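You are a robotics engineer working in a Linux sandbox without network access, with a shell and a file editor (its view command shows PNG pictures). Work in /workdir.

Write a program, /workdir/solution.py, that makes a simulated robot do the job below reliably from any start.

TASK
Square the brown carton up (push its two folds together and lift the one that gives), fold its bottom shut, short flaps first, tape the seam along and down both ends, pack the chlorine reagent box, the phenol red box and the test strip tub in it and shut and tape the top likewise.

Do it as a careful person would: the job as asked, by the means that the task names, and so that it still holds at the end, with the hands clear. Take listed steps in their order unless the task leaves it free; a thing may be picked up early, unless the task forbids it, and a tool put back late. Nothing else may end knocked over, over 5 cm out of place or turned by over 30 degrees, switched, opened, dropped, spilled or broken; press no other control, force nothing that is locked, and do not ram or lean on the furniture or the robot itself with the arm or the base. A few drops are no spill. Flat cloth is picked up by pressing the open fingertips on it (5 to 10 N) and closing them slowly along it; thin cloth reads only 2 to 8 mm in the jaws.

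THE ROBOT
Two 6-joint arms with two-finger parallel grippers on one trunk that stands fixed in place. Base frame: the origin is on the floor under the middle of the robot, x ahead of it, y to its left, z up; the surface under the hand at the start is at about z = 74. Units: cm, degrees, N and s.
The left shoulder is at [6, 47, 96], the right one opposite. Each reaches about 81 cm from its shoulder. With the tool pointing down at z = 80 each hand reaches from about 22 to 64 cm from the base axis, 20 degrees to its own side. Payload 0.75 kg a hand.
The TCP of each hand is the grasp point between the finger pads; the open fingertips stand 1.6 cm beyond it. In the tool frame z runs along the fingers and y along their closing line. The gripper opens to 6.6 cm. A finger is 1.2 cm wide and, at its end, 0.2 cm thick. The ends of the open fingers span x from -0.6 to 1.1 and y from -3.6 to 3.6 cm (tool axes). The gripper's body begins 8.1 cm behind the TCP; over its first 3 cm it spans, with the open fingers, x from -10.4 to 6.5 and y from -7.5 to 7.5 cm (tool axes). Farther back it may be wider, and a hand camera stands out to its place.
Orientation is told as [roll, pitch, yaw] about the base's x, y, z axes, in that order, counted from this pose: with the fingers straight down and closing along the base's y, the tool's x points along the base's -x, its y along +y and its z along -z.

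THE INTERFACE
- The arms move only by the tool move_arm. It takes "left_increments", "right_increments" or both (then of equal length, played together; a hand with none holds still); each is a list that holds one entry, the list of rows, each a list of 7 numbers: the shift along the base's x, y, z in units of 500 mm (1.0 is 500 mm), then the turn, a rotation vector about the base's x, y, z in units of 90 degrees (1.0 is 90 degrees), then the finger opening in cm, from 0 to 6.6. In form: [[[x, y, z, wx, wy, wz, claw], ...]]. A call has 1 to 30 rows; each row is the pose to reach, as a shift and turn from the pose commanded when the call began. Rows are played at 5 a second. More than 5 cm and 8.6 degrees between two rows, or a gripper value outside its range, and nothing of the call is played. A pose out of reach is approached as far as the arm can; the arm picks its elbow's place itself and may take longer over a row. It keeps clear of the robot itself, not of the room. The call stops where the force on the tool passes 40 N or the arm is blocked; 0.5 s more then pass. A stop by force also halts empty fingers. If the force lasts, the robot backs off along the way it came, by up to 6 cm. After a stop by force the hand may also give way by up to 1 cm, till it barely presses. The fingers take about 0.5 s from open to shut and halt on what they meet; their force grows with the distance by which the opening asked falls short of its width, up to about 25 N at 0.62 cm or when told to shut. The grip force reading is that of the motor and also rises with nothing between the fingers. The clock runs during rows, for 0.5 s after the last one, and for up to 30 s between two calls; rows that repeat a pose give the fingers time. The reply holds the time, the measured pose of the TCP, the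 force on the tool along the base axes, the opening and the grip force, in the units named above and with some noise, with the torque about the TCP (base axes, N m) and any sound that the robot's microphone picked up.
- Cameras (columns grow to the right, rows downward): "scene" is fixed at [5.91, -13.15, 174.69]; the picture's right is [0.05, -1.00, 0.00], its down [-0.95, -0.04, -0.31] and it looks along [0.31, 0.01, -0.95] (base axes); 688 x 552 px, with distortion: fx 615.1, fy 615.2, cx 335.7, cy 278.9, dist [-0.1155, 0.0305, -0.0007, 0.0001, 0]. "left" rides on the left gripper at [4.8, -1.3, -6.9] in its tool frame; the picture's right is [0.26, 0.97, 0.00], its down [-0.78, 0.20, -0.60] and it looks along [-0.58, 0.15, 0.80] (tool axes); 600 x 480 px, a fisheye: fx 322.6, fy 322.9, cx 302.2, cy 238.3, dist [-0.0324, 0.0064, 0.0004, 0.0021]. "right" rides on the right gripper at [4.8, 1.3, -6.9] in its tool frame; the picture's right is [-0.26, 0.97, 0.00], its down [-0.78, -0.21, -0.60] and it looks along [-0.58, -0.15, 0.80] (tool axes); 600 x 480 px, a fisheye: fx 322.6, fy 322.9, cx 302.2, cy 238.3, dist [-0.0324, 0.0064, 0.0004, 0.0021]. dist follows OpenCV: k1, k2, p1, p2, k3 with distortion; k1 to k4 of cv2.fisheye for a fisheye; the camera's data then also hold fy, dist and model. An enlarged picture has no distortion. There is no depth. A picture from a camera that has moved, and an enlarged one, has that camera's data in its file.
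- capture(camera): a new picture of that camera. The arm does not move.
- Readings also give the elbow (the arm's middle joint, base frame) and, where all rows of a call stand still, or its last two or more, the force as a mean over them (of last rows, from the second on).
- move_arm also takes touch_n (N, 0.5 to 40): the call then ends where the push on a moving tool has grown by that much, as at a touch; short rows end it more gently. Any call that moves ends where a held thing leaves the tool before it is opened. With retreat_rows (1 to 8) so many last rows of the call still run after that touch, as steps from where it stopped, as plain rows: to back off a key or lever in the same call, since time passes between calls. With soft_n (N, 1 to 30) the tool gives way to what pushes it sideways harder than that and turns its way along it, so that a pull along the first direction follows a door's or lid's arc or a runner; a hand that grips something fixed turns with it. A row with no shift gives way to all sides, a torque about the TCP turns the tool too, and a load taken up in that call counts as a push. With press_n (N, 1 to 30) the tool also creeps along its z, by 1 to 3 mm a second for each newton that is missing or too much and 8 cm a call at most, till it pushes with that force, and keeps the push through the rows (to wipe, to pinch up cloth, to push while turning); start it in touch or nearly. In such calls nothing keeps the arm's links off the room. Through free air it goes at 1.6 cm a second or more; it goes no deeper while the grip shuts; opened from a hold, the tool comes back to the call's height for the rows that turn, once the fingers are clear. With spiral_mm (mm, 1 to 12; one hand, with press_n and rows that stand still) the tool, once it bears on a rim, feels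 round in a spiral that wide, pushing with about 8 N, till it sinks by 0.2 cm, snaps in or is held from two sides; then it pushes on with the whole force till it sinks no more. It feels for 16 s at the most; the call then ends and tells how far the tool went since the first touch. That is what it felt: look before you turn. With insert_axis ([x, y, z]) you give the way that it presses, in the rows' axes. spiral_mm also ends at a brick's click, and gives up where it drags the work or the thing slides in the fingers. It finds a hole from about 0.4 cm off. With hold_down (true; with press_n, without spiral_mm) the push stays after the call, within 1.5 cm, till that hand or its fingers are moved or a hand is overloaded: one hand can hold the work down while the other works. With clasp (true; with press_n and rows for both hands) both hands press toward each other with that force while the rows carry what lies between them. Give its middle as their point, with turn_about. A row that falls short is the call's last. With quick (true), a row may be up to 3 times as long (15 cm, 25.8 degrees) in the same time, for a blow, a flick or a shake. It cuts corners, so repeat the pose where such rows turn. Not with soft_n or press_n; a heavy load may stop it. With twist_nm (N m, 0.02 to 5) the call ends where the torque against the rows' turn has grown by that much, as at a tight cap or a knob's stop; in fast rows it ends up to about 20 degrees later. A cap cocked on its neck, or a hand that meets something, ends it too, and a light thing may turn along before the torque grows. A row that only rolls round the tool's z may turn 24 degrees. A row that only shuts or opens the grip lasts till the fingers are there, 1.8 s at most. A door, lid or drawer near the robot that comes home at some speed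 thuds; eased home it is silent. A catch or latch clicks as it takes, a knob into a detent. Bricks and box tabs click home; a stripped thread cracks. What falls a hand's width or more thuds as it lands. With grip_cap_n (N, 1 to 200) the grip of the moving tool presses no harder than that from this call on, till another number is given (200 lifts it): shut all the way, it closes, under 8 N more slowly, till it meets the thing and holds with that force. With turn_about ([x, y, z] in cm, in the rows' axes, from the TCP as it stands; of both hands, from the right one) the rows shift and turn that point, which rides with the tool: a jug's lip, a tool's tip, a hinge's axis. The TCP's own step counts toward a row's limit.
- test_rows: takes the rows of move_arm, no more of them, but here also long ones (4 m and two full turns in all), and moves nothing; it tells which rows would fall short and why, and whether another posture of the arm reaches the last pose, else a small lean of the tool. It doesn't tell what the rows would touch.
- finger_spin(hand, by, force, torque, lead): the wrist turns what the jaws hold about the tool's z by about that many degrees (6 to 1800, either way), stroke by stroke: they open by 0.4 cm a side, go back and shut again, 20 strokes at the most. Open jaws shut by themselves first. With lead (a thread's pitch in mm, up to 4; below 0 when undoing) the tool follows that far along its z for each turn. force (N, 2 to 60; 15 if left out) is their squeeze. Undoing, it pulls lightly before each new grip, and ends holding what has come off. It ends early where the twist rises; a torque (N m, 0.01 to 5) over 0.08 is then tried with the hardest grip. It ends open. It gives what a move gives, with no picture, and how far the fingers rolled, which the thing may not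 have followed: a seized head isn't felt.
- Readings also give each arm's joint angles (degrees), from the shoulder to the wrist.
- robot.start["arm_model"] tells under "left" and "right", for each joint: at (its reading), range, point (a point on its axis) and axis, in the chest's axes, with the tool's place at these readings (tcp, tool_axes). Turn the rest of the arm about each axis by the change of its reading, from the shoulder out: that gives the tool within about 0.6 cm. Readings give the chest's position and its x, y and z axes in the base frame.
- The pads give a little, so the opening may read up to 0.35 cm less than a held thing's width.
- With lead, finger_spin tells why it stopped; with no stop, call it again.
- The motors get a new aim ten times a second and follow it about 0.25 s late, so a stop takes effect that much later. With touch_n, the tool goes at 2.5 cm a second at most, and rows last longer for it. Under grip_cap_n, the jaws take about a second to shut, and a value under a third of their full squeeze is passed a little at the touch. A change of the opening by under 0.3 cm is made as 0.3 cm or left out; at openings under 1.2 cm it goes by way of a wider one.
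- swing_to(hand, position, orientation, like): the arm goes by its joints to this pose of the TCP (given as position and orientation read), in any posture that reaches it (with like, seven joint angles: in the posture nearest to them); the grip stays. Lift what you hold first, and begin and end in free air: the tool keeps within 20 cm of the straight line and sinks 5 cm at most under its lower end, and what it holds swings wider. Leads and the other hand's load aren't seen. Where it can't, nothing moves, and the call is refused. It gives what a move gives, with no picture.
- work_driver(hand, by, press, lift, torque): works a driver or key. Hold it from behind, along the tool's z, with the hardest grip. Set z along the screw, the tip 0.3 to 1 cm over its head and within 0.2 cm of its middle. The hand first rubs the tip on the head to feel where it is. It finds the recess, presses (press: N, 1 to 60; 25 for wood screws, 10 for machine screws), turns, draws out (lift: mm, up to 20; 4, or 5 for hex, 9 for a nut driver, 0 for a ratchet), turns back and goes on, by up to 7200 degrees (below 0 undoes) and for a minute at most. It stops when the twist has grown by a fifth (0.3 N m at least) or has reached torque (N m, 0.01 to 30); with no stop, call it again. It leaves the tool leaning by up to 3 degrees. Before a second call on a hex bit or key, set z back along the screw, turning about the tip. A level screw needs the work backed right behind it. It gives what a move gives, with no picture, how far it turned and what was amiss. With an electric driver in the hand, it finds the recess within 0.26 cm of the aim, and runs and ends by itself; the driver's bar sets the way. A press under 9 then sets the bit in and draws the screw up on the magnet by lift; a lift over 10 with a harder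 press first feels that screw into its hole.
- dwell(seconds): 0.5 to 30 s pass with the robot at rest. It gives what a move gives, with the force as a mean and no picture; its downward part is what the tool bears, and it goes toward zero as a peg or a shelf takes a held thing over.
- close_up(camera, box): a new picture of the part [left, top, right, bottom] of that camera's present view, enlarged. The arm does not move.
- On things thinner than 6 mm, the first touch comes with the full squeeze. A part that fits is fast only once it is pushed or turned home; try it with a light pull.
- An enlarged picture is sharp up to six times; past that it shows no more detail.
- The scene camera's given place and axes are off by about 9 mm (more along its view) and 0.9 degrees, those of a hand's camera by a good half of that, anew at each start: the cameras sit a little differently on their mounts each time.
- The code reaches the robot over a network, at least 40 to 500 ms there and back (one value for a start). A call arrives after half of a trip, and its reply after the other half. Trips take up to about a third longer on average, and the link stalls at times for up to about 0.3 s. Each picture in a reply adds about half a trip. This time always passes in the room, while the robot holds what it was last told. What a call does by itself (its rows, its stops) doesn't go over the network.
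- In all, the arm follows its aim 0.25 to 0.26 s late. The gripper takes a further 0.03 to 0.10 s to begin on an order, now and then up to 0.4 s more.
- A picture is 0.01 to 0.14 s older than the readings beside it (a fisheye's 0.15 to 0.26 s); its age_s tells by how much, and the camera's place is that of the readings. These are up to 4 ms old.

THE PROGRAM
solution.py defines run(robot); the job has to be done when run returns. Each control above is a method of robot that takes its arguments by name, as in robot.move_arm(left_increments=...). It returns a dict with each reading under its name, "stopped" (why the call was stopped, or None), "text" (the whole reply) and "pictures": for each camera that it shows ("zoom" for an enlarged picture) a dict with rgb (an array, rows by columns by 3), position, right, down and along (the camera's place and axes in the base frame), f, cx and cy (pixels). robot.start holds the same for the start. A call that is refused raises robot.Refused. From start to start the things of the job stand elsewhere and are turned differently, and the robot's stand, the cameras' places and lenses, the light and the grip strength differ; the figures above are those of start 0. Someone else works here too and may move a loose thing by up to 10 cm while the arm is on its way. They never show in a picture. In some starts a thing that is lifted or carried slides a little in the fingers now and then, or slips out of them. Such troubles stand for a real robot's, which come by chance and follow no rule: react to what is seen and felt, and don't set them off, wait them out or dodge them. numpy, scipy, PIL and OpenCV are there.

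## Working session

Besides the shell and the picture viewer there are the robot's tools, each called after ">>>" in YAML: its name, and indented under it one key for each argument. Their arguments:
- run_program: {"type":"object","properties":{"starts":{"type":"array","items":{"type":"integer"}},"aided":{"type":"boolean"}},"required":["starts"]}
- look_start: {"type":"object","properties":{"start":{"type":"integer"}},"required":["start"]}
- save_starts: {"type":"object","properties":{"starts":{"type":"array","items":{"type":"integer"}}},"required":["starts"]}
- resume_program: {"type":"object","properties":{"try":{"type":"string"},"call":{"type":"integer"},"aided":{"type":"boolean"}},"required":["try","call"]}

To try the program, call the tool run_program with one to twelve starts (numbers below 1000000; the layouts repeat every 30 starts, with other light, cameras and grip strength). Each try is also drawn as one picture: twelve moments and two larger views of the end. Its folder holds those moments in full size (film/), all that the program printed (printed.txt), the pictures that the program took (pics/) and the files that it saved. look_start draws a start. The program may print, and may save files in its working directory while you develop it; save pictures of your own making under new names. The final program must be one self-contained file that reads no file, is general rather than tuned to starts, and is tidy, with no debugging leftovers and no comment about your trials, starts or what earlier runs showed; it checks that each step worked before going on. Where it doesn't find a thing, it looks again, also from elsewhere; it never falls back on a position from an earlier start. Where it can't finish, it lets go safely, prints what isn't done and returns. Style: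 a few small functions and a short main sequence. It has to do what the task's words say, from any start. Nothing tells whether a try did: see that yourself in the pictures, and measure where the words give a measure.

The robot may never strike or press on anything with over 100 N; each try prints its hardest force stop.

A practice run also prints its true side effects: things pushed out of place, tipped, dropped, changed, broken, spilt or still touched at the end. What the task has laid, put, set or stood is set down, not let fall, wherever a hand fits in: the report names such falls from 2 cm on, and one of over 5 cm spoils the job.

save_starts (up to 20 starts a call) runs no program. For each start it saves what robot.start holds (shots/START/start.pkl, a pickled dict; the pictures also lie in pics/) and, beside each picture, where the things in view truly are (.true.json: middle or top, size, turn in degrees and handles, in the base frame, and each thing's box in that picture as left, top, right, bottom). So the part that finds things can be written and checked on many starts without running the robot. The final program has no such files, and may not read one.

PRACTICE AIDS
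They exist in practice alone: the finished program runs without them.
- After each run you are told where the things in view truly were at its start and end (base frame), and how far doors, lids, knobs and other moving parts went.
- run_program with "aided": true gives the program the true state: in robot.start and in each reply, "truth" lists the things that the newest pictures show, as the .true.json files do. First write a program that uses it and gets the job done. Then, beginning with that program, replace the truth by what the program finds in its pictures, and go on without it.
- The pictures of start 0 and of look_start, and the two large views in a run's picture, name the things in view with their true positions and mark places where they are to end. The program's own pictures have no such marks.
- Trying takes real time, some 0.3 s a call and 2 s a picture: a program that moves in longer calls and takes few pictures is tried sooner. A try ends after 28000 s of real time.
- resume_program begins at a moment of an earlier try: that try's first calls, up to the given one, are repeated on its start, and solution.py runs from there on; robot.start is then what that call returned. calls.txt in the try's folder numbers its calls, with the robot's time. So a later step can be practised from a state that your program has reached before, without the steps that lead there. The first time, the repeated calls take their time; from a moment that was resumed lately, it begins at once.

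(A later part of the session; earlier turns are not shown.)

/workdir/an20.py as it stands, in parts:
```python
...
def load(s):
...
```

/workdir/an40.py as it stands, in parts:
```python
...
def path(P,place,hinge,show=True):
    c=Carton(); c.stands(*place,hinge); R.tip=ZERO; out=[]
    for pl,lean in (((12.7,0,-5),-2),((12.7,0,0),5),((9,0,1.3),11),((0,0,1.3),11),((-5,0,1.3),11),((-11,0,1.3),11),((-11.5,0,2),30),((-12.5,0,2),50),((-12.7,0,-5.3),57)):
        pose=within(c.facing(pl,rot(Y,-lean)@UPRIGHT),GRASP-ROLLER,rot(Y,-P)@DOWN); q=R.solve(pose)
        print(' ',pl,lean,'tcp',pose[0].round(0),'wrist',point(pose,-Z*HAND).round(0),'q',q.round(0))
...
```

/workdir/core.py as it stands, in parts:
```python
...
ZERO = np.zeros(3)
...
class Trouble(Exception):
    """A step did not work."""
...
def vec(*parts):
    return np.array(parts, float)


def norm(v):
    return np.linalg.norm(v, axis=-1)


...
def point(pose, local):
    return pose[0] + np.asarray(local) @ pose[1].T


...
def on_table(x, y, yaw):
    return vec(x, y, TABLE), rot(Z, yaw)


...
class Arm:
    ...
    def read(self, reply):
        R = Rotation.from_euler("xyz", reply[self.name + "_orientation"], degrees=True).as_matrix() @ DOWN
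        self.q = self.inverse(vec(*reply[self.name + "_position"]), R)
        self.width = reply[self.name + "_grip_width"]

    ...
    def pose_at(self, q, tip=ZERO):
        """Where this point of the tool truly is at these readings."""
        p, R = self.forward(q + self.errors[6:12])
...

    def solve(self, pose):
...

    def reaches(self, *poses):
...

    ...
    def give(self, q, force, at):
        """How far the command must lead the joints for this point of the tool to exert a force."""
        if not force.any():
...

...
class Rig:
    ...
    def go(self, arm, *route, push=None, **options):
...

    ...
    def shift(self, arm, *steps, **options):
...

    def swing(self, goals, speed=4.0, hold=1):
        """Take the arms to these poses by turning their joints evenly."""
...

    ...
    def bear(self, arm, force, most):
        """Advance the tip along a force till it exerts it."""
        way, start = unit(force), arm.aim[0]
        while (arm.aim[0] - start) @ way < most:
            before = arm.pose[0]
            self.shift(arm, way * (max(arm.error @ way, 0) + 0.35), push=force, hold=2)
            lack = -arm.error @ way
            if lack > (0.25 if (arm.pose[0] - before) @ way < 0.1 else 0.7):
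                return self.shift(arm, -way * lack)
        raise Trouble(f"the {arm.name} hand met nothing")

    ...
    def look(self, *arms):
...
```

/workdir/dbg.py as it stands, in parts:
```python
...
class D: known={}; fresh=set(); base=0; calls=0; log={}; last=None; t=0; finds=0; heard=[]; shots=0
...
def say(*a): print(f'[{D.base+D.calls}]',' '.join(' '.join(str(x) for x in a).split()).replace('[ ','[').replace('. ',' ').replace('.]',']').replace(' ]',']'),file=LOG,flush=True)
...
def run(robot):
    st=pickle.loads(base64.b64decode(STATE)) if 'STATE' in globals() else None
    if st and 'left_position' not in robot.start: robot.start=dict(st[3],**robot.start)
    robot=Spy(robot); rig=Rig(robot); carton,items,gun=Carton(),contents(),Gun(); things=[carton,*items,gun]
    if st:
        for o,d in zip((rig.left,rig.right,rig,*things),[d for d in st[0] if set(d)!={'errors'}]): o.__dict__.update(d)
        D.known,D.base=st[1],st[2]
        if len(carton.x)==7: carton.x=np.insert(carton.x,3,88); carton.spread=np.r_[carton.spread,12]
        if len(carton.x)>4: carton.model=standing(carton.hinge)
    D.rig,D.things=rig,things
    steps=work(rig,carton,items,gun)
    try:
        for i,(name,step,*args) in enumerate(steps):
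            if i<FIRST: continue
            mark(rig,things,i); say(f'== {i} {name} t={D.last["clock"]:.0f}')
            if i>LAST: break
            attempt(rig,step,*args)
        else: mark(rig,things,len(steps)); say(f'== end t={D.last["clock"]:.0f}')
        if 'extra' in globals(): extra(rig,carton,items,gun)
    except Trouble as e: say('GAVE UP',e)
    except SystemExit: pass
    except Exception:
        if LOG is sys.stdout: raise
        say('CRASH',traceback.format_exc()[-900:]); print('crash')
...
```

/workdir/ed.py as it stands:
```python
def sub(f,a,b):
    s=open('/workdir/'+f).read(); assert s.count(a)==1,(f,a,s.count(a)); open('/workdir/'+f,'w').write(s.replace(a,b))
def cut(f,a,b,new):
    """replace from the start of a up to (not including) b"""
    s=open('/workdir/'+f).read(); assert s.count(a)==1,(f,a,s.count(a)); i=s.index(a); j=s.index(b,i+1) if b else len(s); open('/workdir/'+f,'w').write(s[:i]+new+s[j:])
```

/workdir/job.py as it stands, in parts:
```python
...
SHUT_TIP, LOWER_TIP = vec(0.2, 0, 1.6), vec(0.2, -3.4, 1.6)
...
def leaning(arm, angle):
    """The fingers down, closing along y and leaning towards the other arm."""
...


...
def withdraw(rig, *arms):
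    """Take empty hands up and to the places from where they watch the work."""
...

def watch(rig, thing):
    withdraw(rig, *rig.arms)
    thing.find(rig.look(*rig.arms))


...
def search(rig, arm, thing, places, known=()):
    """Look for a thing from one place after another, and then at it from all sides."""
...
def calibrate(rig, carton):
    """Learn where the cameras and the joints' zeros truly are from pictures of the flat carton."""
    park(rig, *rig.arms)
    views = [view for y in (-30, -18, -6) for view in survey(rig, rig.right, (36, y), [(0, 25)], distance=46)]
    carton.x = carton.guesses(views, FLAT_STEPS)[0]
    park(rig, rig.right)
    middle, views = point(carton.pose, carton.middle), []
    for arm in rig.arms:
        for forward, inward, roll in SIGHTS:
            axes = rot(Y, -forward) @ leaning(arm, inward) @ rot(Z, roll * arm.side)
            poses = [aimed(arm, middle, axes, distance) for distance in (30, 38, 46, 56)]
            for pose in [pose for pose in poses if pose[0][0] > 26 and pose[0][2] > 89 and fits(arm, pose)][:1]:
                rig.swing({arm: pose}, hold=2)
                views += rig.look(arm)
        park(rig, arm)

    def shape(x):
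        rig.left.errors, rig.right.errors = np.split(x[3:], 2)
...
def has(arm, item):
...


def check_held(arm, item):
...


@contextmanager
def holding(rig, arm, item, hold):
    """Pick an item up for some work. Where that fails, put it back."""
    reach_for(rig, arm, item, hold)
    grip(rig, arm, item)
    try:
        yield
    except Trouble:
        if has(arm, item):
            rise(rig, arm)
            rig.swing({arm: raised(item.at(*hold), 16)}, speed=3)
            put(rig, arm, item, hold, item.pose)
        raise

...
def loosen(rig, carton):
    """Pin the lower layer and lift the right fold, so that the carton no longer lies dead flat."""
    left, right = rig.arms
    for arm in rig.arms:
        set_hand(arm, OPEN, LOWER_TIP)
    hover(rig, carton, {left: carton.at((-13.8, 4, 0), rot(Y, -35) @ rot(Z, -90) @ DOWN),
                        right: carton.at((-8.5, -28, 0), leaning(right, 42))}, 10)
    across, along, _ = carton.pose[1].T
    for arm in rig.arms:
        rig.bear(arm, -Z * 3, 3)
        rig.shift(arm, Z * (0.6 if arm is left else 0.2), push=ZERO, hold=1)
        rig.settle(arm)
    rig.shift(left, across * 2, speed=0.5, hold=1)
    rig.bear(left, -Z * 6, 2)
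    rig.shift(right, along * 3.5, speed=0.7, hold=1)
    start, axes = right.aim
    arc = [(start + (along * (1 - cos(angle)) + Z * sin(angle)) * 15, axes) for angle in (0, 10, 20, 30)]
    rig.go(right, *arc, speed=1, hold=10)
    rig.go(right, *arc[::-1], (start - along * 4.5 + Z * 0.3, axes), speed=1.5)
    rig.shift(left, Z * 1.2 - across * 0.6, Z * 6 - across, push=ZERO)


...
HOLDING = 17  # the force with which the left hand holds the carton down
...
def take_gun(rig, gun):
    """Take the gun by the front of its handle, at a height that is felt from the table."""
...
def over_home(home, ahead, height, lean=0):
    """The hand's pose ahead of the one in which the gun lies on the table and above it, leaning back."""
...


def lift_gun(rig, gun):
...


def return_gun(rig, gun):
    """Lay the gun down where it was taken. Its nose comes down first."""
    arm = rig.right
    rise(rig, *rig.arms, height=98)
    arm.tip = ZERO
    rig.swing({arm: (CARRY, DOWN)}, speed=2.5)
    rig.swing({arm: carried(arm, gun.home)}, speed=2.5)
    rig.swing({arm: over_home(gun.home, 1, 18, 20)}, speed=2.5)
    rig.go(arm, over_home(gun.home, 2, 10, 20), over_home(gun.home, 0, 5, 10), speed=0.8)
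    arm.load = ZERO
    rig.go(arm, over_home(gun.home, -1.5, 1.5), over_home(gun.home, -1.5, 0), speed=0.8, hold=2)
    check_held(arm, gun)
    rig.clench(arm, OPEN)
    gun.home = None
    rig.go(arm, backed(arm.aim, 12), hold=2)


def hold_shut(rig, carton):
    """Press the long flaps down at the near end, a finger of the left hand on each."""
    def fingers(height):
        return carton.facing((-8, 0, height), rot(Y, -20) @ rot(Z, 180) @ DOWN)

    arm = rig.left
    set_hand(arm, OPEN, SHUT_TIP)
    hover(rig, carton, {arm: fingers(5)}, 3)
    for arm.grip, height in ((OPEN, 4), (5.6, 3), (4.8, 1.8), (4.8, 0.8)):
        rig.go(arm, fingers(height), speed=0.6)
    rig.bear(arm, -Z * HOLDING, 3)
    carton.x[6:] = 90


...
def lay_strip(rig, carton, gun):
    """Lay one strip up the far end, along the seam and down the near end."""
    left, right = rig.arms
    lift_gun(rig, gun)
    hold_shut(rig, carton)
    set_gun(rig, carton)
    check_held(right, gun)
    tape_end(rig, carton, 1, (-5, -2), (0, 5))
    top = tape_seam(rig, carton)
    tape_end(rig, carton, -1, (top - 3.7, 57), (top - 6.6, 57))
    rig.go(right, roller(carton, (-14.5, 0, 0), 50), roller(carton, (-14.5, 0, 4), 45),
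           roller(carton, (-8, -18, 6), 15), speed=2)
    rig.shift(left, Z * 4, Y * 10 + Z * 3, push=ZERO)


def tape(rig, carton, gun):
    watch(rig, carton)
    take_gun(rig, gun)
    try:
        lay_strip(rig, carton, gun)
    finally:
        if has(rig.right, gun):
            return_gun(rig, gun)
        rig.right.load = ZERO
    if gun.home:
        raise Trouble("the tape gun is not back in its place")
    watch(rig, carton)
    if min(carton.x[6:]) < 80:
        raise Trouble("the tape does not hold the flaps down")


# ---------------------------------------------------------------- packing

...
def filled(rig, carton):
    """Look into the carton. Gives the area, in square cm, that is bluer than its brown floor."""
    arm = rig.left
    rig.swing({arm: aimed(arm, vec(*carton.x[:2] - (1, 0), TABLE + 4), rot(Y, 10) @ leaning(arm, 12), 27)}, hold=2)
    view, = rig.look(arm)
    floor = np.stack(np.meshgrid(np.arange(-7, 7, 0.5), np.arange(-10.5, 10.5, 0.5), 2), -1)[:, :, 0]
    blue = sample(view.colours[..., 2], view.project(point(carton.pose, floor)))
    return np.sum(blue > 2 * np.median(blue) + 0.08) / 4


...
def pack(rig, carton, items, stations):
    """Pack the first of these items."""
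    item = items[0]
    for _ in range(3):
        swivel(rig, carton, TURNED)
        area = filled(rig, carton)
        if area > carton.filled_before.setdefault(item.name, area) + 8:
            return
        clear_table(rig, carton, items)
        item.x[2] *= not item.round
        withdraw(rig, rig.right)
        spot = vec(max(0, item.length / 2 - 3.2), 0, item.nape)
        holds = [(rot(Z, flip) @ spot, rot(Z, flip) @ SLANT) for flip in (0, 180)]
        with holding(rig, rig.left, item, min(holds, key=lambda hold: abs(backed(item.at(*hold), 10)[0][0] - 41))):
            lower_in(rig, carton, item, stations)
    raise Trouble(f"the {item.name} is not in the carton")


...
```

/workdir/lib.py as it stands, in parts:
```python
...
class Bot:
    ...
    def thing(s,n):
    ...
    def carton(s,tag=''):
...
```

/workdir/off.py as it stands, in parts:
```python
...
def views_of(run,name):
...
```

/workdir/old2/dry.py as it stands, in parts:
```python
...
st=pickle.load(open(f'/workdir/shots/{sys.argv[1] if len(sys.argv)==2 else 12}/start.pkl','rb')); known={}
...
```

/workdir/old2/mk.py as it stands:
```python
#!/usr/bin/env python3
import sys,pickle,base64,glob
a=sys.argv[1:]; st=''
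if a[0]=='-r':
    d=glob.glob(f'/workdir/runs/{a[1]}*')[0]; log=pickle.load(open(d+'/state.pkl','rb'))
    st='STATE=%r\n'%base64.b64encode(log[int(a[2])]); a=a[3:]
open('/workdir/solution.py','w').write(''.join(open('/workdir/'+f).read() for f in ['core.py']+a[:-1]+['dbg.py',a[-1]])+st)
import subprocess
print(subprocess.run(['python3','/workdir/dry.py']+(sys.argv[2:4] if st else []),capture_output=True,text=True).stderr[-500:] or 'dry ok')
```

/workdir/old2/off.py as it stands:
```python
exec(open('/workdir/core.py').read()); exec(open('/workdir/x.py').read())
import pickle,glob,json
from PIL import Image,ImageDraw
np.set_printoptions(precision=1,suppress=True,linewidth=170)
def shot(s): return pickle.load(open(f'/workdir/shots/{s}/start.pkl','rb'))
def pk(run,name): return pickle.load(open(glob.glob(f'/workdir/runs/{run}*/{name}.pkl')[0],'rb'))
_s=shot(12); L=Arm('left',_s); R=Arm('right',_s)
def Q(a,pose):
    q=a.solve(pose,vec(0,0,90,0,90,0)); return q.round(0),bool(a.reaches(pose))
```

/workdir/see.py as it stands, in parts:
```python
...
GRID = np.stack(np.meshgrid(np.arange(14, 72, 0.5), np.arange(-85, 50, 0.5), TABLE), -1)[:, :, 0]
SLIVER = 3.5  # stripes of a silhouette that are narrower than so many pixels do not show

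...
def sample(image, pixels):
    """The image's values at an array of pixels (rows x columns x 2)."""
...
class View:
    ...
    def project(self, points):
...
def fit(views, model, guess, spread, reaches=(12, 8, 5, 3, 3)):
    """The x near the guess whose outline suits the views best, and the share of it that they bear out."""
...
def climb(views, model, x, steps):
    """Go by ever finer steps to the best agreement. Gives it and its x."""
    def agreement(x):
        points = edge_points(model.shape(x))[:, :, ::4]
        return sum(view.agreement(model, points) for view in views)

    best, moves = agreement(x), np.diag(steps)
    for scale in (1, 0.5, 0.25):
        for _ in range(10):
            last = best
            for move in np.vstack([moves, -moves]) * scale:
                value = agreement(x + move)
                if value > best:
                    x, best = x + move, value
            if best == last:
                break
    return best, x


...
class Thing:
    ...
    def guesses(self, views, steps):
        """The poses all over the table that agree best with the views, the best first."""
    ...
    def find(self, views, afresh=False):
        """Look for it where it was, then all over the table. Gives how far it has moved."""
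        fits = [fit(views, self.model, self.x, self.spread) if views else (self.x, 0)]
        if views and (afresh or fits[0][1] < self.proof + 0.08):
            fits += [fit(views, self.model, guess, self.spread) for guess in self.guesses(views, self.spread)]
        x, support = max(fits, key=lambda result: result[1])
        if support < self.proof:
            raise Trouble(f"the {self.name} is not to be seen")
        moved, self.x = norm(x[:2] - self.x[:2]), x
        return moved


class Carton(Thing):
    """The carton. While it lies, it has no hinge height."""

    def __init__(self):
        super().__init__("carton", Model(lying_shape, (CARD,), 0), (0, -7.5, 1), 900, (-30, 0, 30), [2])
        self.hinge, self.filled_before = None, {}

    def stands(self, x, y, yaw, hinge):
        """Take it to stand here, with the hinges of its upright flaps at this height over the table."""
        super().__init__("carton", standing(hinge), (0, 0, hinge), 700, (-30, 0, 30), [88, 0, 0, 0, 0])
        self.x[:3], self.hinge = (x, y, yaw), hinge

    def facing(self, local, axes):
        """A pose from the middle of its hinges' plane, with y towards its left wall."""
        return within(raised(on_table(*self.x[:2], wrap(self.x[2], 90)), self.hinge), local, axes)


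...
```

```bash
cd /workdir && cut -c1-200 runs/115_start7/log.txt
```

```text
[184] == 3 square the carton up t=305
[188] find carton lr [44.3 -0.8 0.3 0.9] err [-0.6 -0.1 0.3] s0.98 moved 0.0 W=2
[192] loosen:r(rig, carton, {le| L[-13.91 4.02 1.81] e[-0.1 0 0.3] F[0 -1 2] R[-8.16 -28 1.85] e[0.3 0 0.3] F[-0 -0 4] C [0.6 0.1 -0.3] z74.2 t0 W=2
[195] loosen:bear(arm, -Z * 3, | L[-13.69 3.99 0.84] e[0.1 -0 -0.3] F[-2 4 4] C [0.6 0.1 -0.3] z74.2 t0 W=2
[196] loosen:bear(arm, -Z * 3, | L[-13.79 4.02 0.2] e[0 0 -0.3] F[-1 6 2] C [0.6 0.1 -0.3] z74.2 t0 W=2
[197] loosen:bear(arm, -Z * 3, | L[-13.84 4.01 -0.13] e[-0 0 0] F[-4 8 9] C [0.6 0.1 -0.3] z74.2 t0 W=2
[198] loosen:bear(arm, -Z * 3, | L[-13.85 4 -0.15] e[-0.1 0 0.4] F[-6 11 14] C [0.6 0.1 -0.3] z74.2 t0 W=2
[199] loosen:bear(arm, -Z * 3, | L[-13.84 4.01 -0.12] e[-0 0 0] F[0 -2 -2] C [0.6 0.1 -0.3] z74.2 t0 W=2
[200] loosen:shift(arm, Z * (0.| L[-13.81 3.9 0.47] e[-0 -0.1 0] F[4 -9 -7] C [0.6 0.1 -0.3] z74.2 t0 W=2 ['loosl=-0.12']
[201] loosen:bear(arm, -Z * 3, | R[-8.67 -28.03 0.97] e[-0.2 -0 -0.2] F[-2 -1 4] C [0.6 0.1 -0.3] z74.2 t0 W=2
[202] loosen:bear(arm, -Z * 3, | R[-8.78 -28.04 0.42] e[-0.3 -0 -0.2] F[-4 -1 4] C [0.6 0.1 -0.3] z74.2 t0 W=2
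[203] loosen:bear(arm, -Z * 3, | R[-8.76 -28.07 0.18] e[-0.3 -0.1 0.1] F[-7 -6 16] C [0.6 0.1 -0.3] z74.2 t0 W=2
[204] loosen:bear(arm, -Z * 3, | R[-8.75 -28.12 0.12] e[-0.3 -0.1 0.4] F[-14 -9 28] C [0.6 0.1 -0.3] z74.2 t0 W=2
[205] loosen:bear(arm, -Z * 3, | R[-8.79 -28.05 0.23] e[-0.3 -0 0.1] F[2 0 -0] C [0.6 0.1 -0.3] z74.2 t0 W=2
[206] loosen:shift(arm, Z * (0.| R[-8.84 -28.08 0.25] e[-0.3 -0.1 -0.1] F[1 0 -5] C [0.6 0.1 -0.3] z74.2 t0 W=2 ['loosr=0.23']
[208] loosen:shift(left, across| L[-11.72 4 0.55] e[0.1 0 0.1] F[-3 7 3] C [1 0.1 -1.3] z74.2 t0 W=2
[209] loosen:bear(left, -Z * 6,| L[-11.72 3.95 0.16] e[0.1 -0 0.1] F[-4 8 12] C [1 -0 -1.3] z74.2 t0 W=2
[210] loosen:bear(left, -Z * 6,| L[-11.71 3.93 0.15] e[0.1 -0.1 0.4] F[-5 8 15] C [1 -0 -1.3] z74.2 t0 W=2
[211] loosen:bear(left, -Z * 6,| L[-11.72 3.97 0.2] e[0.1 -0 0.1] F[3 -5 -3] C [1 -0 -1.3] z74.2 t0 W=2
[212] STOP stopped in row 7 (right hand): the force on the tool passed its limit at 41 N (the readings are from after the stop); the commande
[212] TR stopped in row 7 (right hand): the force on the tool passed its limit at 41 N (the readings are from after the stop); the commanded pose is now the measured one
```

```bash
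cd /workdir && cat > an51.py <<'E'
exec(open('off.py').read()); exec(open('job.py').read().split('# ---------------------------------------------------------------- getting ready')[0])
R.tip=LOWER_TIP
for x in (35.7,44,52):
  for lean in (30,42,50):
    pose=(vec(x,-27.5,74.3),leaning(R,lean)); q=R.solve(pose); C=np.array([R.pose_at(q+R.give(q,f,R.tip),R.tip)[0]-R.pose_at(q,R.tip)[0] for f in np.eye(3)])
    print(x,lean,q.round(0),R.reaches(pose),'C(mm/N)',(C*10).round(2).tolist(),'mu_c',round(C[2,2]/C[1,2],2),'K',np.diag(np.linalg.inv(C)).round(0))
E
python3 an51.py
```

```text
35.7 30 [ 21.  24. 127.  61.  32. -33.] True C(mm/N) [[1.65, -0.35, 0.52], [-0.35, 1.31, 0.29], [0.52, 0.29, 0.56]] mu_c 1.92 K [12. 12. 38.]
35.7 42 [ 14.  27. 130.  77.  42. -54.] True C(mm/N) [[1.7, -0.41, 0.51], [-0.41, 1.24, 0.26], [0.5, 0.26, 0.55]] mu_c 2.13 K [11. 13. 36.]
35.7 50 [ 10.  30. 130.  83.  50. -64.] True C(mm/N) [[1.76, -0.46, 0.48], [-0.46, 1.17, 0.23], [0.48, 0.23, 0.55]] mu_c 2.42 K [11. 13. 33.]
44 30 [ 17.  33. 109.  48.  40. -21.] True C(mm/N) [[1.63, -0.6, 0.65], [-0.6, 1.93, 0.3], [0.64, 0.3, 0.81]] mu_c 2.72 K [13.  8. 26.]
44 42 [ 11.  35. 111.  64.  47. -40.] True C(mm/N) [[1.66, -0.64, 0.64], [-0.64, 1.87, 0.28], [0.63, 0.28, 0.82]] mu_c 2.96 K [13.  9. 25.]
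44 50 [  8.  37. 111.  72.  53. -50.] True C(mm/N) [[1.69, -0.67, 0.63], [-0.67, 1.81, 0.25], [0.62, 0.25, 0.82]] mu_c 3.27 K [13.  9. 24.]
52 30 [ 14.  43.  87.  40.  49. -12.] True C(mm/N) [[1.54, -0.83, 0.74], [-0.83, 2.74, 0.32], [0.73, 0.32, 1.12]] mu_c 3.49 K [16.  6. 18.]
52 42 [  9.  44.  90.  55.  54. -28.] True C(mm/N) [[1.55, -0.85, 0.74], [-0.85, 2.66, 0.31], [0.74, 0.31, 1.14]] mu_c 3.71 K [16.  6. 18.]
52 50 [  6.  46.  90.  63.  58. -36.] True C(mm/N) [[1.56, -0.86, 0.75], [-0.87, 2.6, 0.29], [0.74, 0.29, 1.15]] mu_c 4.03 K [15.  7. 17.]
```

```bash
cd /workdir && python3 - <<'E'
from ed import *
sub('core.py','way * (max(arm.error @ way, 0) + 0.35)','way * max(arm.error @ way + 0.35, 0.15)')
sub('job.py','''    rig.shift(right, along * 3.5, speed=0.7, hold=1)
''','''    rig.shift(right, along * 2.4, push=along * 6, speed=0.5, hold=1)
''')
sub('job.py','''    rig.go(right, *arc[::-1], (start - along * 4.5 + Z * 0.3, axes), speed=1.5)
''','''    rig.go(right, *arc[::-1], (start - along * 3.5 + Z * 0.5, axes), push=ZERO, speed=1.5)
''')
E
cat > x12.py <<'E'
def extra(rig,carton,items,gun):
    watch(rig,carton)
    try: loosen(rig,carton); watch(rig,carton)
    except Trouble as e: say('TR',e)
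E
python3 mk.py -r 114_start7 3 -l 2 -t loosen x12.py
```

```text
resume 114_start7 call 184
7 dry ['[184] == 3 square the carton up t=0']
 
```

>>> resume_program:
  try: "114_start7"
  call: 184
  aided: true

```text
start 7: the program ran to its end; ended at 354 s after 33 calls; force stops 0; side effects: none; picture: runs/116_start7/film.png
truly, at the start (base frame, cm): brown carton middle [39.1, -16.7, 74.2], turned -90.0 degrees; chlorine reagent box middle [29.5, 9.5, 75.7], turned 29.0 degrees; brown carton inside top [34.6, -16.7, 81.8], turned -90.0 degrees; phenol red box middle [36.2, 20.6, 75.5], turned 39.0 degrees; test strip tub middle [54.4, 0.2, 76.2], turned 81.0 degrees; brown carton left wall middle [39.1, -13.2, 74.8], turned to 2.0 degrees (shut 90.0, open 0.0); brown carton left bottom flap middle [30.6, -13.2, 74.8], turned to 0.0 degrees (shut 90.0, open 0.0); brown carton front bottom flap middle [30.2, -16.7, 74.2], turned to 0.0 degrees (shut 90.0, open 0.0); brown carton back wall middle [39.1, -31.7, 75.1], turned to 178.0 degrees (shut 90.0, open 0.0); brown carton left top flap middle [47.6, -13.2, 74.8], turned to 0.0 degrees (shut 90.0, open 0.0); brown carton front top flap middle [48.0, -16.7, 74.2], turned to 0.0 degrees (shut 90.0, open 0.0); brown carton back bottom flap middle [30.2, -31.7, 75.1], turned to 0.0 degrees (shut 90.0, open 0.0); brown carton back top flap middle [48.0, -31.7, 75.1], turned to 0.0 degrees (shut 90.0, open 0.0); leaflet middle [76.0, -24.2, 87.3], turned -90.0 degrees
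truly, at the end (base frame, cm): brown carton middle [45.5, -0.4, 74.2], turned -90.0 degrees; chlorine reagent box middle [56.4, 26.3, 75.7], turned 0.0 degrees; brown carton inside top [41.0, -0.4, 81.9], turned -90.0 degrees; phenol red box middle [27.4, 16.1, 75.5], turned 0.0 degrees; test strip tub middle [27.5, 26.0, 76.2], turned 83.0 degrees; brown carton back bottom flap middle [36.5, -15.2, 76.6], turned to -1.2 degrees (shut 90.0, open 0.0); brown carton right bottom flap middle [36.9, -18.8, 75.2], turned to 1.3 degrees (shut 90.0, open 0.0); brown carton back wall middle [45.4, -15.3, 76.5], turned to 172.7 degrees (shut 90.0, open 0.0); brown carton back top flap middle [54.3, -15.4, 76.5], turned to 0.0 degrees (shut 90.0, open 0.0); brown carton left bottom flap middle [37.0, 3.2, 75.5], turned to 0.8 degrees (shut 90.0, open 0.0); brown carton left wall middle [45.5, 3.2, 75.5], turned to 7.3 degrees (shut 90.0, open 0.0); brown carton front bottom flap middle [36.6, -0.4, 74.2], turned to -0.2 degrees (shut 90.0, open 0.0)
truly, parts that move: brown carton left wall turns from 90 (shut) to 0 (open) degrees: 2 at the start, 2 to 24.1 on the way, 7.3 at the end; brown carton left bottom flap turns from 90 (shut) to 0 (open) degrees: 0 at the start, 0 to 1.6 on the way, 0.8 at the end; brown carton front bottom flap turns from 90 (shut) to 0 (open) degrees: 0 at the start, -0.2 to 0 on the way, -0.2 at the end; brown carton back wall turns from 90 (shut) to 0 (open) degrees: 178 at the start, 155.9 to 178 on the way, 172.7 at the end; brown carton left top flap turns from 90 (shut) to 0 (open) degrees: 0 at the start, 0 to 0 on the way, 0 at the end; brown carton front top flap turns from 90 (shut) to 0 (open) degrees: 0 at the start, 0 to 0 on the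 way, 0 at the end; brown carton back bottom flap turns from 90 (shut) to 0 (open) degrees: 0 at the start, -1.2 to 0 on the way, -1.2 at the end; brown carton back top flap turns from 90 (shut) to 0 (open) degrees: 0 at the start, 0 to 0 on the way, 0 at the end
```

```bash
cd /workdir && cut -c1-200 runs/116_start7/log.txt | tail -22
```

```text
[188] find carton lr [44.3 -0.8 0.3 0.8] err [-0.6 -0.1 0.3] s0.98 moved 0.0 W=2
[192] loosen:r(rig, carton, {le| L[-13.94 3.97 1.77] e[-0.1 -0 0.3] F[0 -1 3] R[-8.25 -27.87 1.82] e[0.2 0.1 0.3] F[-0 -0 4] C [0.6 0.1 -0.3] z74.2 t0 W=2
[194] loosen:bear(arm, -Z * 3, | L[-13.72 4.16 0.97] e[0.1 0.2 -0.2] F[-1 4 4] C [0.6 0.1 -0.3] z74.2 t0 W=2
[195] loosen:bear(arm, -Z * 3, | L[-13.71 3.97 0.46] e[0.1 -0 -0.2] F[-1 2 3] C [0.6 0.1 -0.3] z74.2 t0 W=2
[196] loosen:bear(arm, -Z * 3, | L[-13.73 4.1 -0.13] e[0.1 0.1 -0.2] F[-1 6 4] C [0.6 0.1 -0.3] z74.2 t0 W=2
[197] loosen:bear(arm, -Z * 3, | L[-13.74 4.06 -0.14] e[0.1 0.1 0.3] F[-6 11 14] C [0.6 0.1 -0.3] z74.2 t0 W=2
[198] loosen:bear(arm, -Z * 3, | L[-13.73 4.07 -0.11] e[0.1 0.1 0] F[-0 0 -3] C [0.6 0.1 -0.3] z74.2 t0 W=2
[199] loosen:shift(arm, Z * (0.| L[-13.76 3.96 0.5] e[0 -0 0] F[3 -9 -6] C [0.6 0.1 -0.3] z74.2 t0 W=2 ['loosl=-0.11']
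[200] loosen:bear(arm, -Z * 3, | R[-8.64 -28.12 0.82] e[-0.1 -0.1 -0.3] F[-4 -1 3] C [0.6 0.1 -0.3] z74.2 t0 W=2
[201] loosen:bear(arm, -Z * 3, | R[-8.61 -28.09 0.25] e[-0.1 -0.1 -0.2] F[-5 -2 4] C [0.6 0.1 -0.3] z74.2 t0 W=2
[202] loosen:bear(arm, -Z * 3, | R[-8.56 -28.13 0.18] e[-0.1 -0.1 0.3] F[-8 -7 19] C [0.6 0.1 -0.3] z74.2 t0 W=2
[203] loosen:bear(arm, -Z * 3, | R[-8.59 -28.09 0.26] e[-0.1 -0.1 0.1] F[3 -0 -3] C [0.6 0.1 -0.3] z74.2 t0 W=2
[204] loosen:shift(arm, Z * (0.| R[-8.61 -28.11 0.32] e[-0.1 -0.1 -0.1] F[3 0 -6] C [0.6 0.1 -0.3] z74.2 t0 W=2 ['loosr=0.26']
[206] loosen:shift(left, across| L[-11.78 3.97 0.55] e[0 -0 0.1] F[-3 7 3] C [0.9 0.1 -1.3] z74.2 t0 W=2
[207] loosen:bear(left, -Z * 6,| L[-11.7 4.02 0.17] e[0.1 0 -0] F[-3 6 10] C [1 0 -1.3] z74.2 t0 W=2
[208] loosen:bear(left, -Z * 6,| L[-11.66 3.97 0.14] e[0.1 -0 0.3] F[-5 10 16] C [1 0 -1.3] z74.2 t0 W=2
[209] loosen:bear(left, -Z * 6,| L[-11.65 3.98 0.19] e[0.1 -0 0.1] F[1 -3 -0] C [1 0 -1.3] z74.2 t0 W=2
[210] loosen:shift(right, along| R[-8.48 -25.44 0.33] e[0 0.2 -0] F[-5 -5 4] C [1.1 0.1 -0.3] z74.2 t0 W=2 ['loosl=0.19']
[211] loosen:go(right, *arc, sp| R[-8.33 -23.69 7.89] e[0.2 -0.1 0] F[2 -5 -6] C [1.2 0.3 -0.3] z74.8 t3 W=24 bb=-1 lb=2 rb=3
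[212] loosen:go(right, *arc[::-| R[-8.37 -29.13 0.98] e[0.1 -0 0.1] F[5 0 -7] C [1.2 0.4 -0.3] z74.2 t0 W=7 bb=-1 lb=1 rb=1
[213] loosen:shift(left, Z * 1.| L[-13.05 3.83 7.55] e[0.4 -0.2 0.2] F[2 -0 -5] C [1.2 0.4 -0.3] z74.2 t0 W=7 bb=-1 lb=1 rb=1
[217] find carton lr [44.9 -0.5 -0.6 6.3] err [-0.6 -0.1 -0.6] s0.98 moved 0.7 W=7 bb=-1 lb=1 rb=1
```

```bash
cd /workdir && cat > an52.py <<'E'
exec(open('off.py').read())
import os
floor = np.stack(np.meshgrid(np.arange(-7, 7, 0.5), np.arange(-10.5, 10.5, 0.5), 2), -1)[:, :, 0]
for d in sorted(glob.glob('runs/1[01]*')):
    fs=sorted(glob.glob(d+'/fill*.pkl'))
    if len(fs)<2: continue
    rows=[]; last=None
    for f in fs:
        V,k=views_of(d[5:],os.path.basename(f)[:-4]); v=V[0]
        pose=on_table(*k['x'][:3]); n=sum(norm(vec(*k['known'][nm]['centre'][:2])-k['x'][:2])<10 for nm in ('chlorine reagent box','phenol red box','test strip tub'))
        if n==last: continue
        last=n
        c=sample(cv2.GaussianBlur(v.colours,(0,0),1.5),v.project(point(pose,floor))); b=c[...,2]; m=np.median(b); ratio=(b+0.02)/(c[...,0]+0.02); r=np.median(ratio)
        rows.append([n,m,np.sum(b>2*m+0.08)/4,np.sum(b>2*m+0.02)/4,np.sum(b>1.7*m+0.03)/4,np.sum(ratio>r+0.15)/4,np.sum((b>1.5*m+0.02)&(ratio>r+0.08))/4])
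    rows=np.array(rows); print(d[5:],rows[:,0].astype(int),'med',rows[:,1].mean().round(2),*[np.r_[rows[0,j],np.diff(rows[:,j])].round().astype(int) for j in range(2,7)])
E
python3 an52.py
```

```text
113_start2 [0 1 2 3] med 0.04 [ 0 56 38 17] [ 1 59 43 16] [ 3 56 43 16] [ 3 58 40 20] [12 51 42 16]
113_start3 [0 1 2] med 0.02 [ 0 50 28] [ 2 52 34] [ 1 52 34] [ 4 52 26] [ 1 51 30]
113_start7 [0 1 2] med 0.08 [ 0 51 35] [ 0 56 34] [ 0 58 34] [ 1 53 32] [21 50 21]
114_start11 [0 1 2] med 0.01 [ 0 33 -7] [ 0 46 29] [ 0 43 25] [ 9 39  9] [ 0 42 18]
114_start13 [0 1 2 3] med 0.01 [ 0 47 25 23] [ 2 59 25 22] [ 2 57 25 22] [ 1 50 20 26] [ 1 52 24 24]
114_start16 [0] med 0.05 [0] [2] [5] [1] [21]
114_start19 [0 1 2 3] med 0.06 [ 0 50 28 22] [ 0 58 29 19] [ 0 60 27 19] [ 0 55 25 25] [19 51 15 22]
114_start25 [0 1 2 3] med 0.06 [ 0 56 22 25] [ 1 56 28 28] [ 6 50 30 28] [ 0 57 21 30] [25 34 24 27]
114_start28 [0 1 2 3] med 0.01 [ 0 45 16 20] [ 7 59 15 22] [ 2 58 17 24] [ 7 46 22 22] [ 2 53 12 26]
114_start3 [0 1 2 3] med 0.02 [ 0 52 30 18] [ 3 55 38 21] [ 2 55 37 22] [ 4 46 39 14] [ 1 52 37 16]
114_start7 [0 1 2 3] med 0.08 [ 0 49 35 20] [ 0 54 37 18] [ 2 54 36 18] [ 0 50 36 26] [22 48 21 20]
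```

```bash
cd /workdir && python3 - <<'E'
import pickle,glob,json,numpy as np
lay=json.load(open('v/layouts.json'))
for d in sorted(glob.glob('runs/11[0-4]*')):
    try: st=pickle.load(open(d+'/state.pkl','rb'))
    except Exception: continue
    s=int(d.split('start')[1])%30; g0=lay[str(s)]['tape gun']; o=[]
    for k in st:
        t=pickle.loads(st[k])[1].get('blue tape gun')
        if t and isinstance(k,int) and k<=7 and np.hypot(*(np.array(t['centre'][:2])-g0[:2]))>0.4: o.append((k,t['centre'][:2],t['yaw']))
    if o: print(d,g0,o[:1])
E
grep -E 'moved ([3-9]|[1-9][0-9])\.' runs/114*/log.txt | grep -v 'moved [3-7][0-9]\.' | cut -c10-150 | grep -v 'find carton lr \[4[345]' | head -40
```

```text
runs/110_start0 [46.1, -60.1, 9.0] [(1, [45.8, -59.1], 10.0)]
runs/110_start17 [45.8, -66.3, 3.7] [(1, [43.7, -65.8], 3.0)]
runs/110_start28 [48.3, -48.0, -10.9] [(1, [47.5, -45.3], -11.0)]
runs/113_start13 [43.9, -62.1, -30.1] [(1, [44.2, -63.0], -14.0)]
runs/113_start2 [51.2, -53.1, -7.4] [(1, [50.2, -53.9], -8.0)]
runs/113_start25 [58.8, -57.7, 26.2] [(1, [57.4, -56.1], 26.0)]
runs/113_start3 [53.3, -42.9, -10.3] [(1, [51.2, -43.9], -10.0)]
runs/113_start7 [40.0, -57.3, 10.0] [(1, [40.5, -58.8], 10.0)]
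runs/114_start11 [50.1, -50.4, -3.8] [(1, [51.7, -50.9], -3.0)]
runs/114_start13 [43.9, -62.1, -30.1] [(1, [44.2, -63.0], -14.0)]
runs/114_start25 [58.8, -57.7, 26.2] [(1, [57.4, -56.1], 26.0)]
runs/114_start28 [48.3, -48.0, -10.9] [(1, [47.5, -45.3], -11.0)]
runs/114_start3 [53.3, -42.9, -10.3] [(1, [51.2, -43.9], -10.0)]
runs/114_start7 [40.0, -57.3, 10.0] [(1, [40.5, -58.8], 10.0)]
start11/log.txt:[144] find carton lr [48.2 -6.9 -9.3 1.7] err [0.8 0.1 0.7] s0.98 moved 4.6 W=2
start11/log.txt:[585] find phenol l [66.9 51.1 496.3] err [27.9 54.5 47.3] s0.60 moved 8.9
start11/log.txt:[589] find phenol l [42.7 50.2 519.6] err [3.7 53.6 70.6] s0.46 moved 24.2
start11/log.txt:[641] find phenol l [58.4 52.4 757.7] err [19.4 55.8 -51.3] s0.70 moved 15.8
start11/log.txt:[649] find phenol l [66.7 51 856.2] err [27.7 54.4 47.2] s0.59 moved 8.4
start11/log.txt:[697] find phenol l [58.2 52.2 938] err [19.2 55.6 129] s0.64 moved 8.5
start11/log.txt:[705] find phenol l [66.7 51 1217.2] err [27.7 54.4 48.2] s0.65 moved 8.6
start11/log.txt:[751] find phenol l [58.1 52 1478.6] err [19.1 55.4 -50.4] s0.66 moved 8.7
start11/log.txt:[759] find phenol l [66.4 50.7 1576.3] err [27.4 54.1 47.3] s0.69 moved 8.5
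start11/log.txt:[763] find phenol l [42 50.6 1619.8] err [3 54 90.8] s0.43 moved 24.5
start13/log.txt:[142] find carton lr [40.2 -6.6 -19 0.5] err [-0.4 -0.5 0] s0.94 moved 14.1 W=2
start16/log.txt:[424] find tape g r [42.4 -55.6 15] err [-0.3 -0.2 -0] s0.95 moved 4.5
start16/log.txt:[503] find carton lr [29.4 -3.3 82.9 91.4 181 181 184.5 179.3] err [-0.1 -0 -0.2] s0.94 moved 7.2 W=91 bb=90 bt=1 fb=90 lb=90
start16/log.txt:[505] find tape g r [41.1 -50.6 3.7] err [-0.4 -0 -0.3] s0.92 moved 5.1
start16/log.txt:[643] find chlori l [27.2 11 1.1] err [0.1 -0.2 2.1] s0.60 moved 5.1
start16/log.txt:[651] find phenol l [27.4 15.6 360.3] err [0.2 -0.2 1.3] s0.76 moved 10.4
start19/log.txt:[124] find carton lr [31.3 -6.5 -15.6 1.2] err [-0.1 0.2 0.4] s0.98 moved 8.6 W=2
start19/log.txt:[584] find phenol l [23.5 17.9 1.7] err [-0 0.1 0.7] s0.86 moved 9.0
start25/log.txt:[366] find tape g r [57.4 -56.2 26.3] err [0 -0.1 0.3] s0.85 moved 80.3
start28/log.txt:[141] find carton lr [34.8 -6.6 32.4 0.8] err [-0.1 -0.1 -0.6] s0.97 moved 4.4 W=2
start7/log.txt:[164] find carton lr [40.2 -7.1 -10.5 0.6] err [-0.7 -0.1 -0.5] s0.98 moved 9.9 W=2
```

```bash
cd /workdir && python3 - <<'E'
from ed import *
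sub('job.py','2 * np.median(blue) + 0.08','2 * np.median(blue) + 0.025')
sub('job.py','setdefault(item.name, area) + 8','setdefault(item.name, area) + 6')
sub('job.py','''    rig.swing({arm: over_home(gun.home, 1, 18, 20)}, speed=2.5)
    rig.go(arm, over_home(gun.home, 2, 10, 20), over_home(gun.home, 0, 5, 10), speed=0.8)
    arm.load = ZERO
    rig.go(arm, over_home(gun.home, -1.5, 1.5), over_home(gun.home, -1.5, 0), speed=0.8, hold=2)
''','''    rig.swing({arm: over_home(gun.home, 2, 18, 20)}, speed=2.5)
    rig.go(arm, over_home(gun.home, 2.8, 10, 20), over_home(gun.home, 0.8, 5, 10), speed=0.8)
    arm.load = ZERO
    rig.go(arm, over_home(gun.home, -0.7, 1.5), over_home(gun.home, -0.7, 0), speed=0.8, hold=2)
''')
sub('job.py','''def hold_shut(rig, carton):''','''@contextmanager
def wielding(rig, gun):
    """Take the gun up for some work, and lay it back whether that succeeds or not."""
    take_gun(rig, gun)
    try:
        lift_gun(rig, gun)
        yield
    finally:
        if has(rig.right, gun):
            return_gun(rig, gun)


def hold_shut(rig, carton):''')
sub('job.py','''    left, right = rig.arms
    lift_gun(rig, gun)
    hold_shut''','''    left, right = rig.arms
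    hold_shut''')
sub('job.py','''    rig.shift(left, Z * 4, Y * 10 + Z * 3, push=ZERO)
''','''    carton.taped = True
    rig.shift(left, Z * 4, Y * 10 + Z * 3, push=ZERO)
''')
cut('job.py','def tape(rig, carton, gun):','# ---------------------------------------------------------------- packing','''def tape(rig, carton, gun):
    """Tape the upper flaps shut. A gun that has slipped from the hand is brought back to its place."""
    watch(rig, carton)
    if not carton.taped or gun.home:
        with wielding(rig, gun):
            if not carton.taped:
                lay_strip(rig, carton, gun)
        watch(rig, carton)
    carton.taped = min(carton.x[6:]) > 80
    if not carton.taped:
        raise Trouble("the tape does not hold the flaps down")
    if gun.home:
        raise Trouble("the tape gun is not back in its place")


''')
sub('see.py','''        self.x[:3], self.hinge = (x, y, yaw), hinge
''','''        self.x[:3], self.hinge, self.taped = (x, y, yaw), hinge, False
''')
sub('see.py','self.hinge, self.filled_before = None, {}','self.hinge, self.taped, self.filled_before = None, False, {}')
sub('see.py','''                if value > best:
''','''                if value > best and ((x + move)[3:] < MOST_BENT).all():
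''')
sub('see.py','''SLIVER = 3.5''','''MOST_BENT = 100  # no fold of the carton rests at a greater angle
SLIVER = 3.5''')
sub('main.py','''    for arm in rig.arms:
        with suppress(Trouble):''','''    for arm in rig.arms:
        arm.load = ZERO
        with suppress(Trouble):''')
E
grep -n "def tape(" -A16 job.py; cat ed.py; sed -i 's/2\*m+0.02)/2*m+0.025)/; s/cv2.GaussianBlur(v.colours,(0,0),1.5)/v.colours/' an52.py; python3 an52.py | cut -c1-75
```

```text
685:def tape(rig, carton, gun):
686-    """Tape the upper flaps shut. A gun that has slipped from the hand is brought back to its place."""
687-    watch(rig, carton)
688-    if not carton.taped or gun.home:
689-        with wielding(rig, gun):
690-            if not carton.taped:
691-                lay_strip(rig, carton, gun)
692-        watch(rig, carton)
693-    carton.taped = min(carton.x[6:]) > 80
694-    if not carton.taped:
695-        raise Trouble("the tape does not hold the flaps down")
696-    if gun.home:
697-        raise Trouble("the tape gun is not back in its place")
698-
699-
700-# ---------------------------------------------------------------- packing
701-
def sub(f,a,b):
    s=open('/workdir/'+f).read(); assert s.count(a)==1,(f,a,s.count(a)); open('/workdir/'+f,'w').write(s.replace(a,b))
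def cut(f,a,b,new):
    """replace from the start of a up to (not including) b"""
    s=open('/workdir/'+f).read(); assert s.count(a)==1,(f,a,s.count(a)); i=s.index(a); j=s.index(b,i+1) if b else len(s); open('/workdir/'+f,'w').write(s[:i]+new+s[j:])
113_start2 [0 1 2 3] med 0.04 [ 0 56 38 16] [ 0 58 42 16] [ 4 54 44 16] [ 3
113_start3 [0 1 2] med 0.02 [ 0 48 28] [ 2 50 33] [ 2 50 33] [ 6 46 26] [ 2
113_start7 [0 1 2] med 0.08 [ 0 48 38] [ 0 54 36] [ 2 57 33] [ 2 51 33] [25
114_start11 [0 1 2] med 0.01 [ 0 33 -7] [ 0 42 25] [ 0 41 24] [ 9 40  8] [ 
114_start13 [0 1 2 3] med 0.01 [ 0 46 22 23] [ 2 53 26 22] [ 2 52 27 23] [ 
114_start16 [0] med 0.05 [0] [2] [5] [2] [21]
114_start19 [0 1 2 3] med 0.06 [ 0 50 28 19] [ 0 57 28 18] [ 1 58 28 18] [ 
114_start25 [0 1 2 3] med 0.06 [ 0 54 22 24] [ 2 53 26 29] [ 8 48 26 30] [ 
114_start28 [0 1 2 3] med 0.01 [ 0 40 21 21] [ 5 56 17 22] [ 3 55 18 23] [ 
114_start3 [0 1 2 3] med 0.02 [ 0 51 32 14] [ 5 52 33 20] [ 5 52 33 20] [ 6
114_start7 [0 1 2 3] med 0.08 [ 0 48 36 18] [ 0 52 38 18] [ 2 52 37 17] [ 1
```

```bash
cd /workdir && cat > an53.py <<'E'
exec(open('off.py').read())
import re,sys
for d in sorted(glob.glob('runs/114*')):
    o=[]; step=0; first=False
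    for l in open(d+'/log.txt'):
        m=re.search(r'== (\d+)',l)
        if m: step=int(m[1]); first=True
        if step in (7,14) and 'find carton lr' in l:
            n='f%04d'%int(l[1:l.index(']')]); V,k=views_of(d[5:],n); c=Carton(); c.stands(*k['x'][:3],k['hinge']); c.x=k['x'].copy(); c.x[4:6]=88; c.x[6:]=90
            true=[k['known'][f"brown carton {s} {'bottom' if step==7 else 'top'} flap"]['now'] for s in ('back','front')]
            x,s=fit(V,c.model,c.x,c.spread)
            try: c.find(V,afresh=True); r=c.x[6:].round()
            except Trouble: r='NF'
            o.append(f'{min(true):.0f}:{s:.2f}>{r}')
    print(d[9:],*o)
E
time python3 an53.py
```

```text
start11 45:0.57>[45. 99.] 90:0.81>[ 99. 101.]
start13 43:0.53>[45. 99.] 89:0.84>[101. 101.] 43:0.52>[44. 99.] 90:0.74>[103. 100.]
start16 43:0.53>[44. 42.] 90:0.91>[92. 91.] 90:0.26>[99. 99.] 90:0.93>[ 99. 101.]
start19 41:0.55>[41. 99.] 89:0.91>[90. 92.] 41:0.61>[42. 99.] 90:0.86>[102. 101.]
start25 41:0.52>[42. 47.] 90:0.93>[91. 92.] 41:0.57>[44. 99.] 90:0.94>[102. 100.]
start28 42:0.43>[43. 47.] 87:0.78>[84. 99.] 44:0.54>[42. 99.] 44:0.58>[42. 99.] 44:0.51>[42. 99.] 90:0.76>[89. 89.]
start3 43:0.50>[44. 46.] 90:0.86>[ 98. 101.] 43:0.55>[44. 99.] 90:0.86>[102. 101.]
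start7 44:0.59>[45. 47.] 87:0.91>[91. 92.] 47:0.70>[46. 99.] 90:0.92>[97. 97.]
real	1m38.986s
user	1m38.191s
sys	0m0.155s
```

```bash
cd /workdir && python3 - <<'E'
from ed import *
cut('see.py','        fits = [fit(views, self.model, self.x, self.spread) if views else (self.x, 0)]','        if support < self.proof:','''        x, support = fit(views, self.model, self.x, self.spread) if views else (self.x, 0)
        if views and (afresh or support < self.proof + 0.18):
            fits = [fit(views, self.model, guess, self.spread) for guess in self.guesses(views, self.spread)]
            rival, better = max(fits, key=lambda result: result[1])
            if better > support + (0 if afresh else 0.1):
                x, support = rival, better
''')
sub('see.py','''    """The carton. While it lies, it has no hinge height."""
''','''    """The carton. While it lies, it has no hinge height."""

    proof = 0.48
''')
sub('job.py','''def watch(rig, thing):
    withdraw(rig, *rig.arms)
    thing.find(rig.look(*rig.arms))''','''def watch(rig, thing, afresh=False):
    withdraw(rig, *rig.arms)
    thing.find(rig.look(*rig.arms), afresh)''')
cut('job.py','def tape(rig, carton, gun):','# ---------------------------------------------------------------- packing','''def tape(rig, carton, gun):
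    """Tape the upper flaps shut. A gun that has slipped from the hand is brought back to its place."""
    watch(rig, carton)
    if not carton.taped:
        with wielding(rig, gun):
            lay_strip(rig, carton, gun)
    if gun.home:
        with wielding(rig, gun):
            check_held(rig.right, gun)
    watch(rig, carton, afresh=True)
    carton.taped = min(carton.x[6:]) > 75
    if not carton.taped:
        raise Trouble("the tape does not hold the flaps down")


''')
sub('job.py','''    rig.bear(arm, -Z * HOLDING, 3)
    carton.x[6:] = 90
''','''    rig.bear(arm, -Z * HOLDING, 3)
''')
sub('job.py','''    carton.taped = True
''','''    carton.taped, carton.x[6:] = True, 90
''')
E
grep -n "def wielding" -B2 -A12 job.py; python3 mk.py -r 114_start7 7 -l 7 -t hold_shut,tape_seam,tape_end
```

```text
584-
585-@contextmanager
586:def wielding(rig, gun):
587-    """Take the gun up for some work, and lay it back whether that succeeds or not."""
588-    take_gun(rig, gun)
589-    try:
590-        lift_gun(rig, gun)
591-        yield
592-    finally:
593-        if has(rig.right, gun):
594-            return_gun(rig, gun)
595-
596-
597-def hold_shut(rig, carton):
598-    """Press the long flaps down at the near end, a finger of the left hand on each."""
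resume 114_start7 call 447
7 dry ['[507] == 8 turn the carton over t=0']
 
```

```bash
cd /workdir && python3 - <<'E'
from ed import *
sub('job.py','''    if not carton.taped:
        with wielding(rig, gun):
            lay_strip(rig, carton, gun)
    if gun.home:
        with wielding(rig, gun):
            check_held(rig.right, gun)
''','''    while gun.home or not carton.taped:
        with wielding(rig, gun):
            if not carton.taped:
                lay_strip(rig, carton, gun)
''')
sub('job.py','''            return_gun(rig, gun)

''','''            return_gun(rig, gun)
        rig.right.load = ZERO

''')
sub('main.py','''        arm.load = ZERO
''','')
sub('dbg.py',"        D.known,D.base=st[1],st[2]\n","        D.known,D.base=st[1],st[2]; carton.taped=getattr(carton,'taped',False)\n")
E
python3 mk.py -r 114_start7 7 -l 7 -t hold_shut,tape_seam,tape_end
```

```text
resume 114_start7 call 447
7 dry ['[507] == 8 turn the carton over t=0']
 
```

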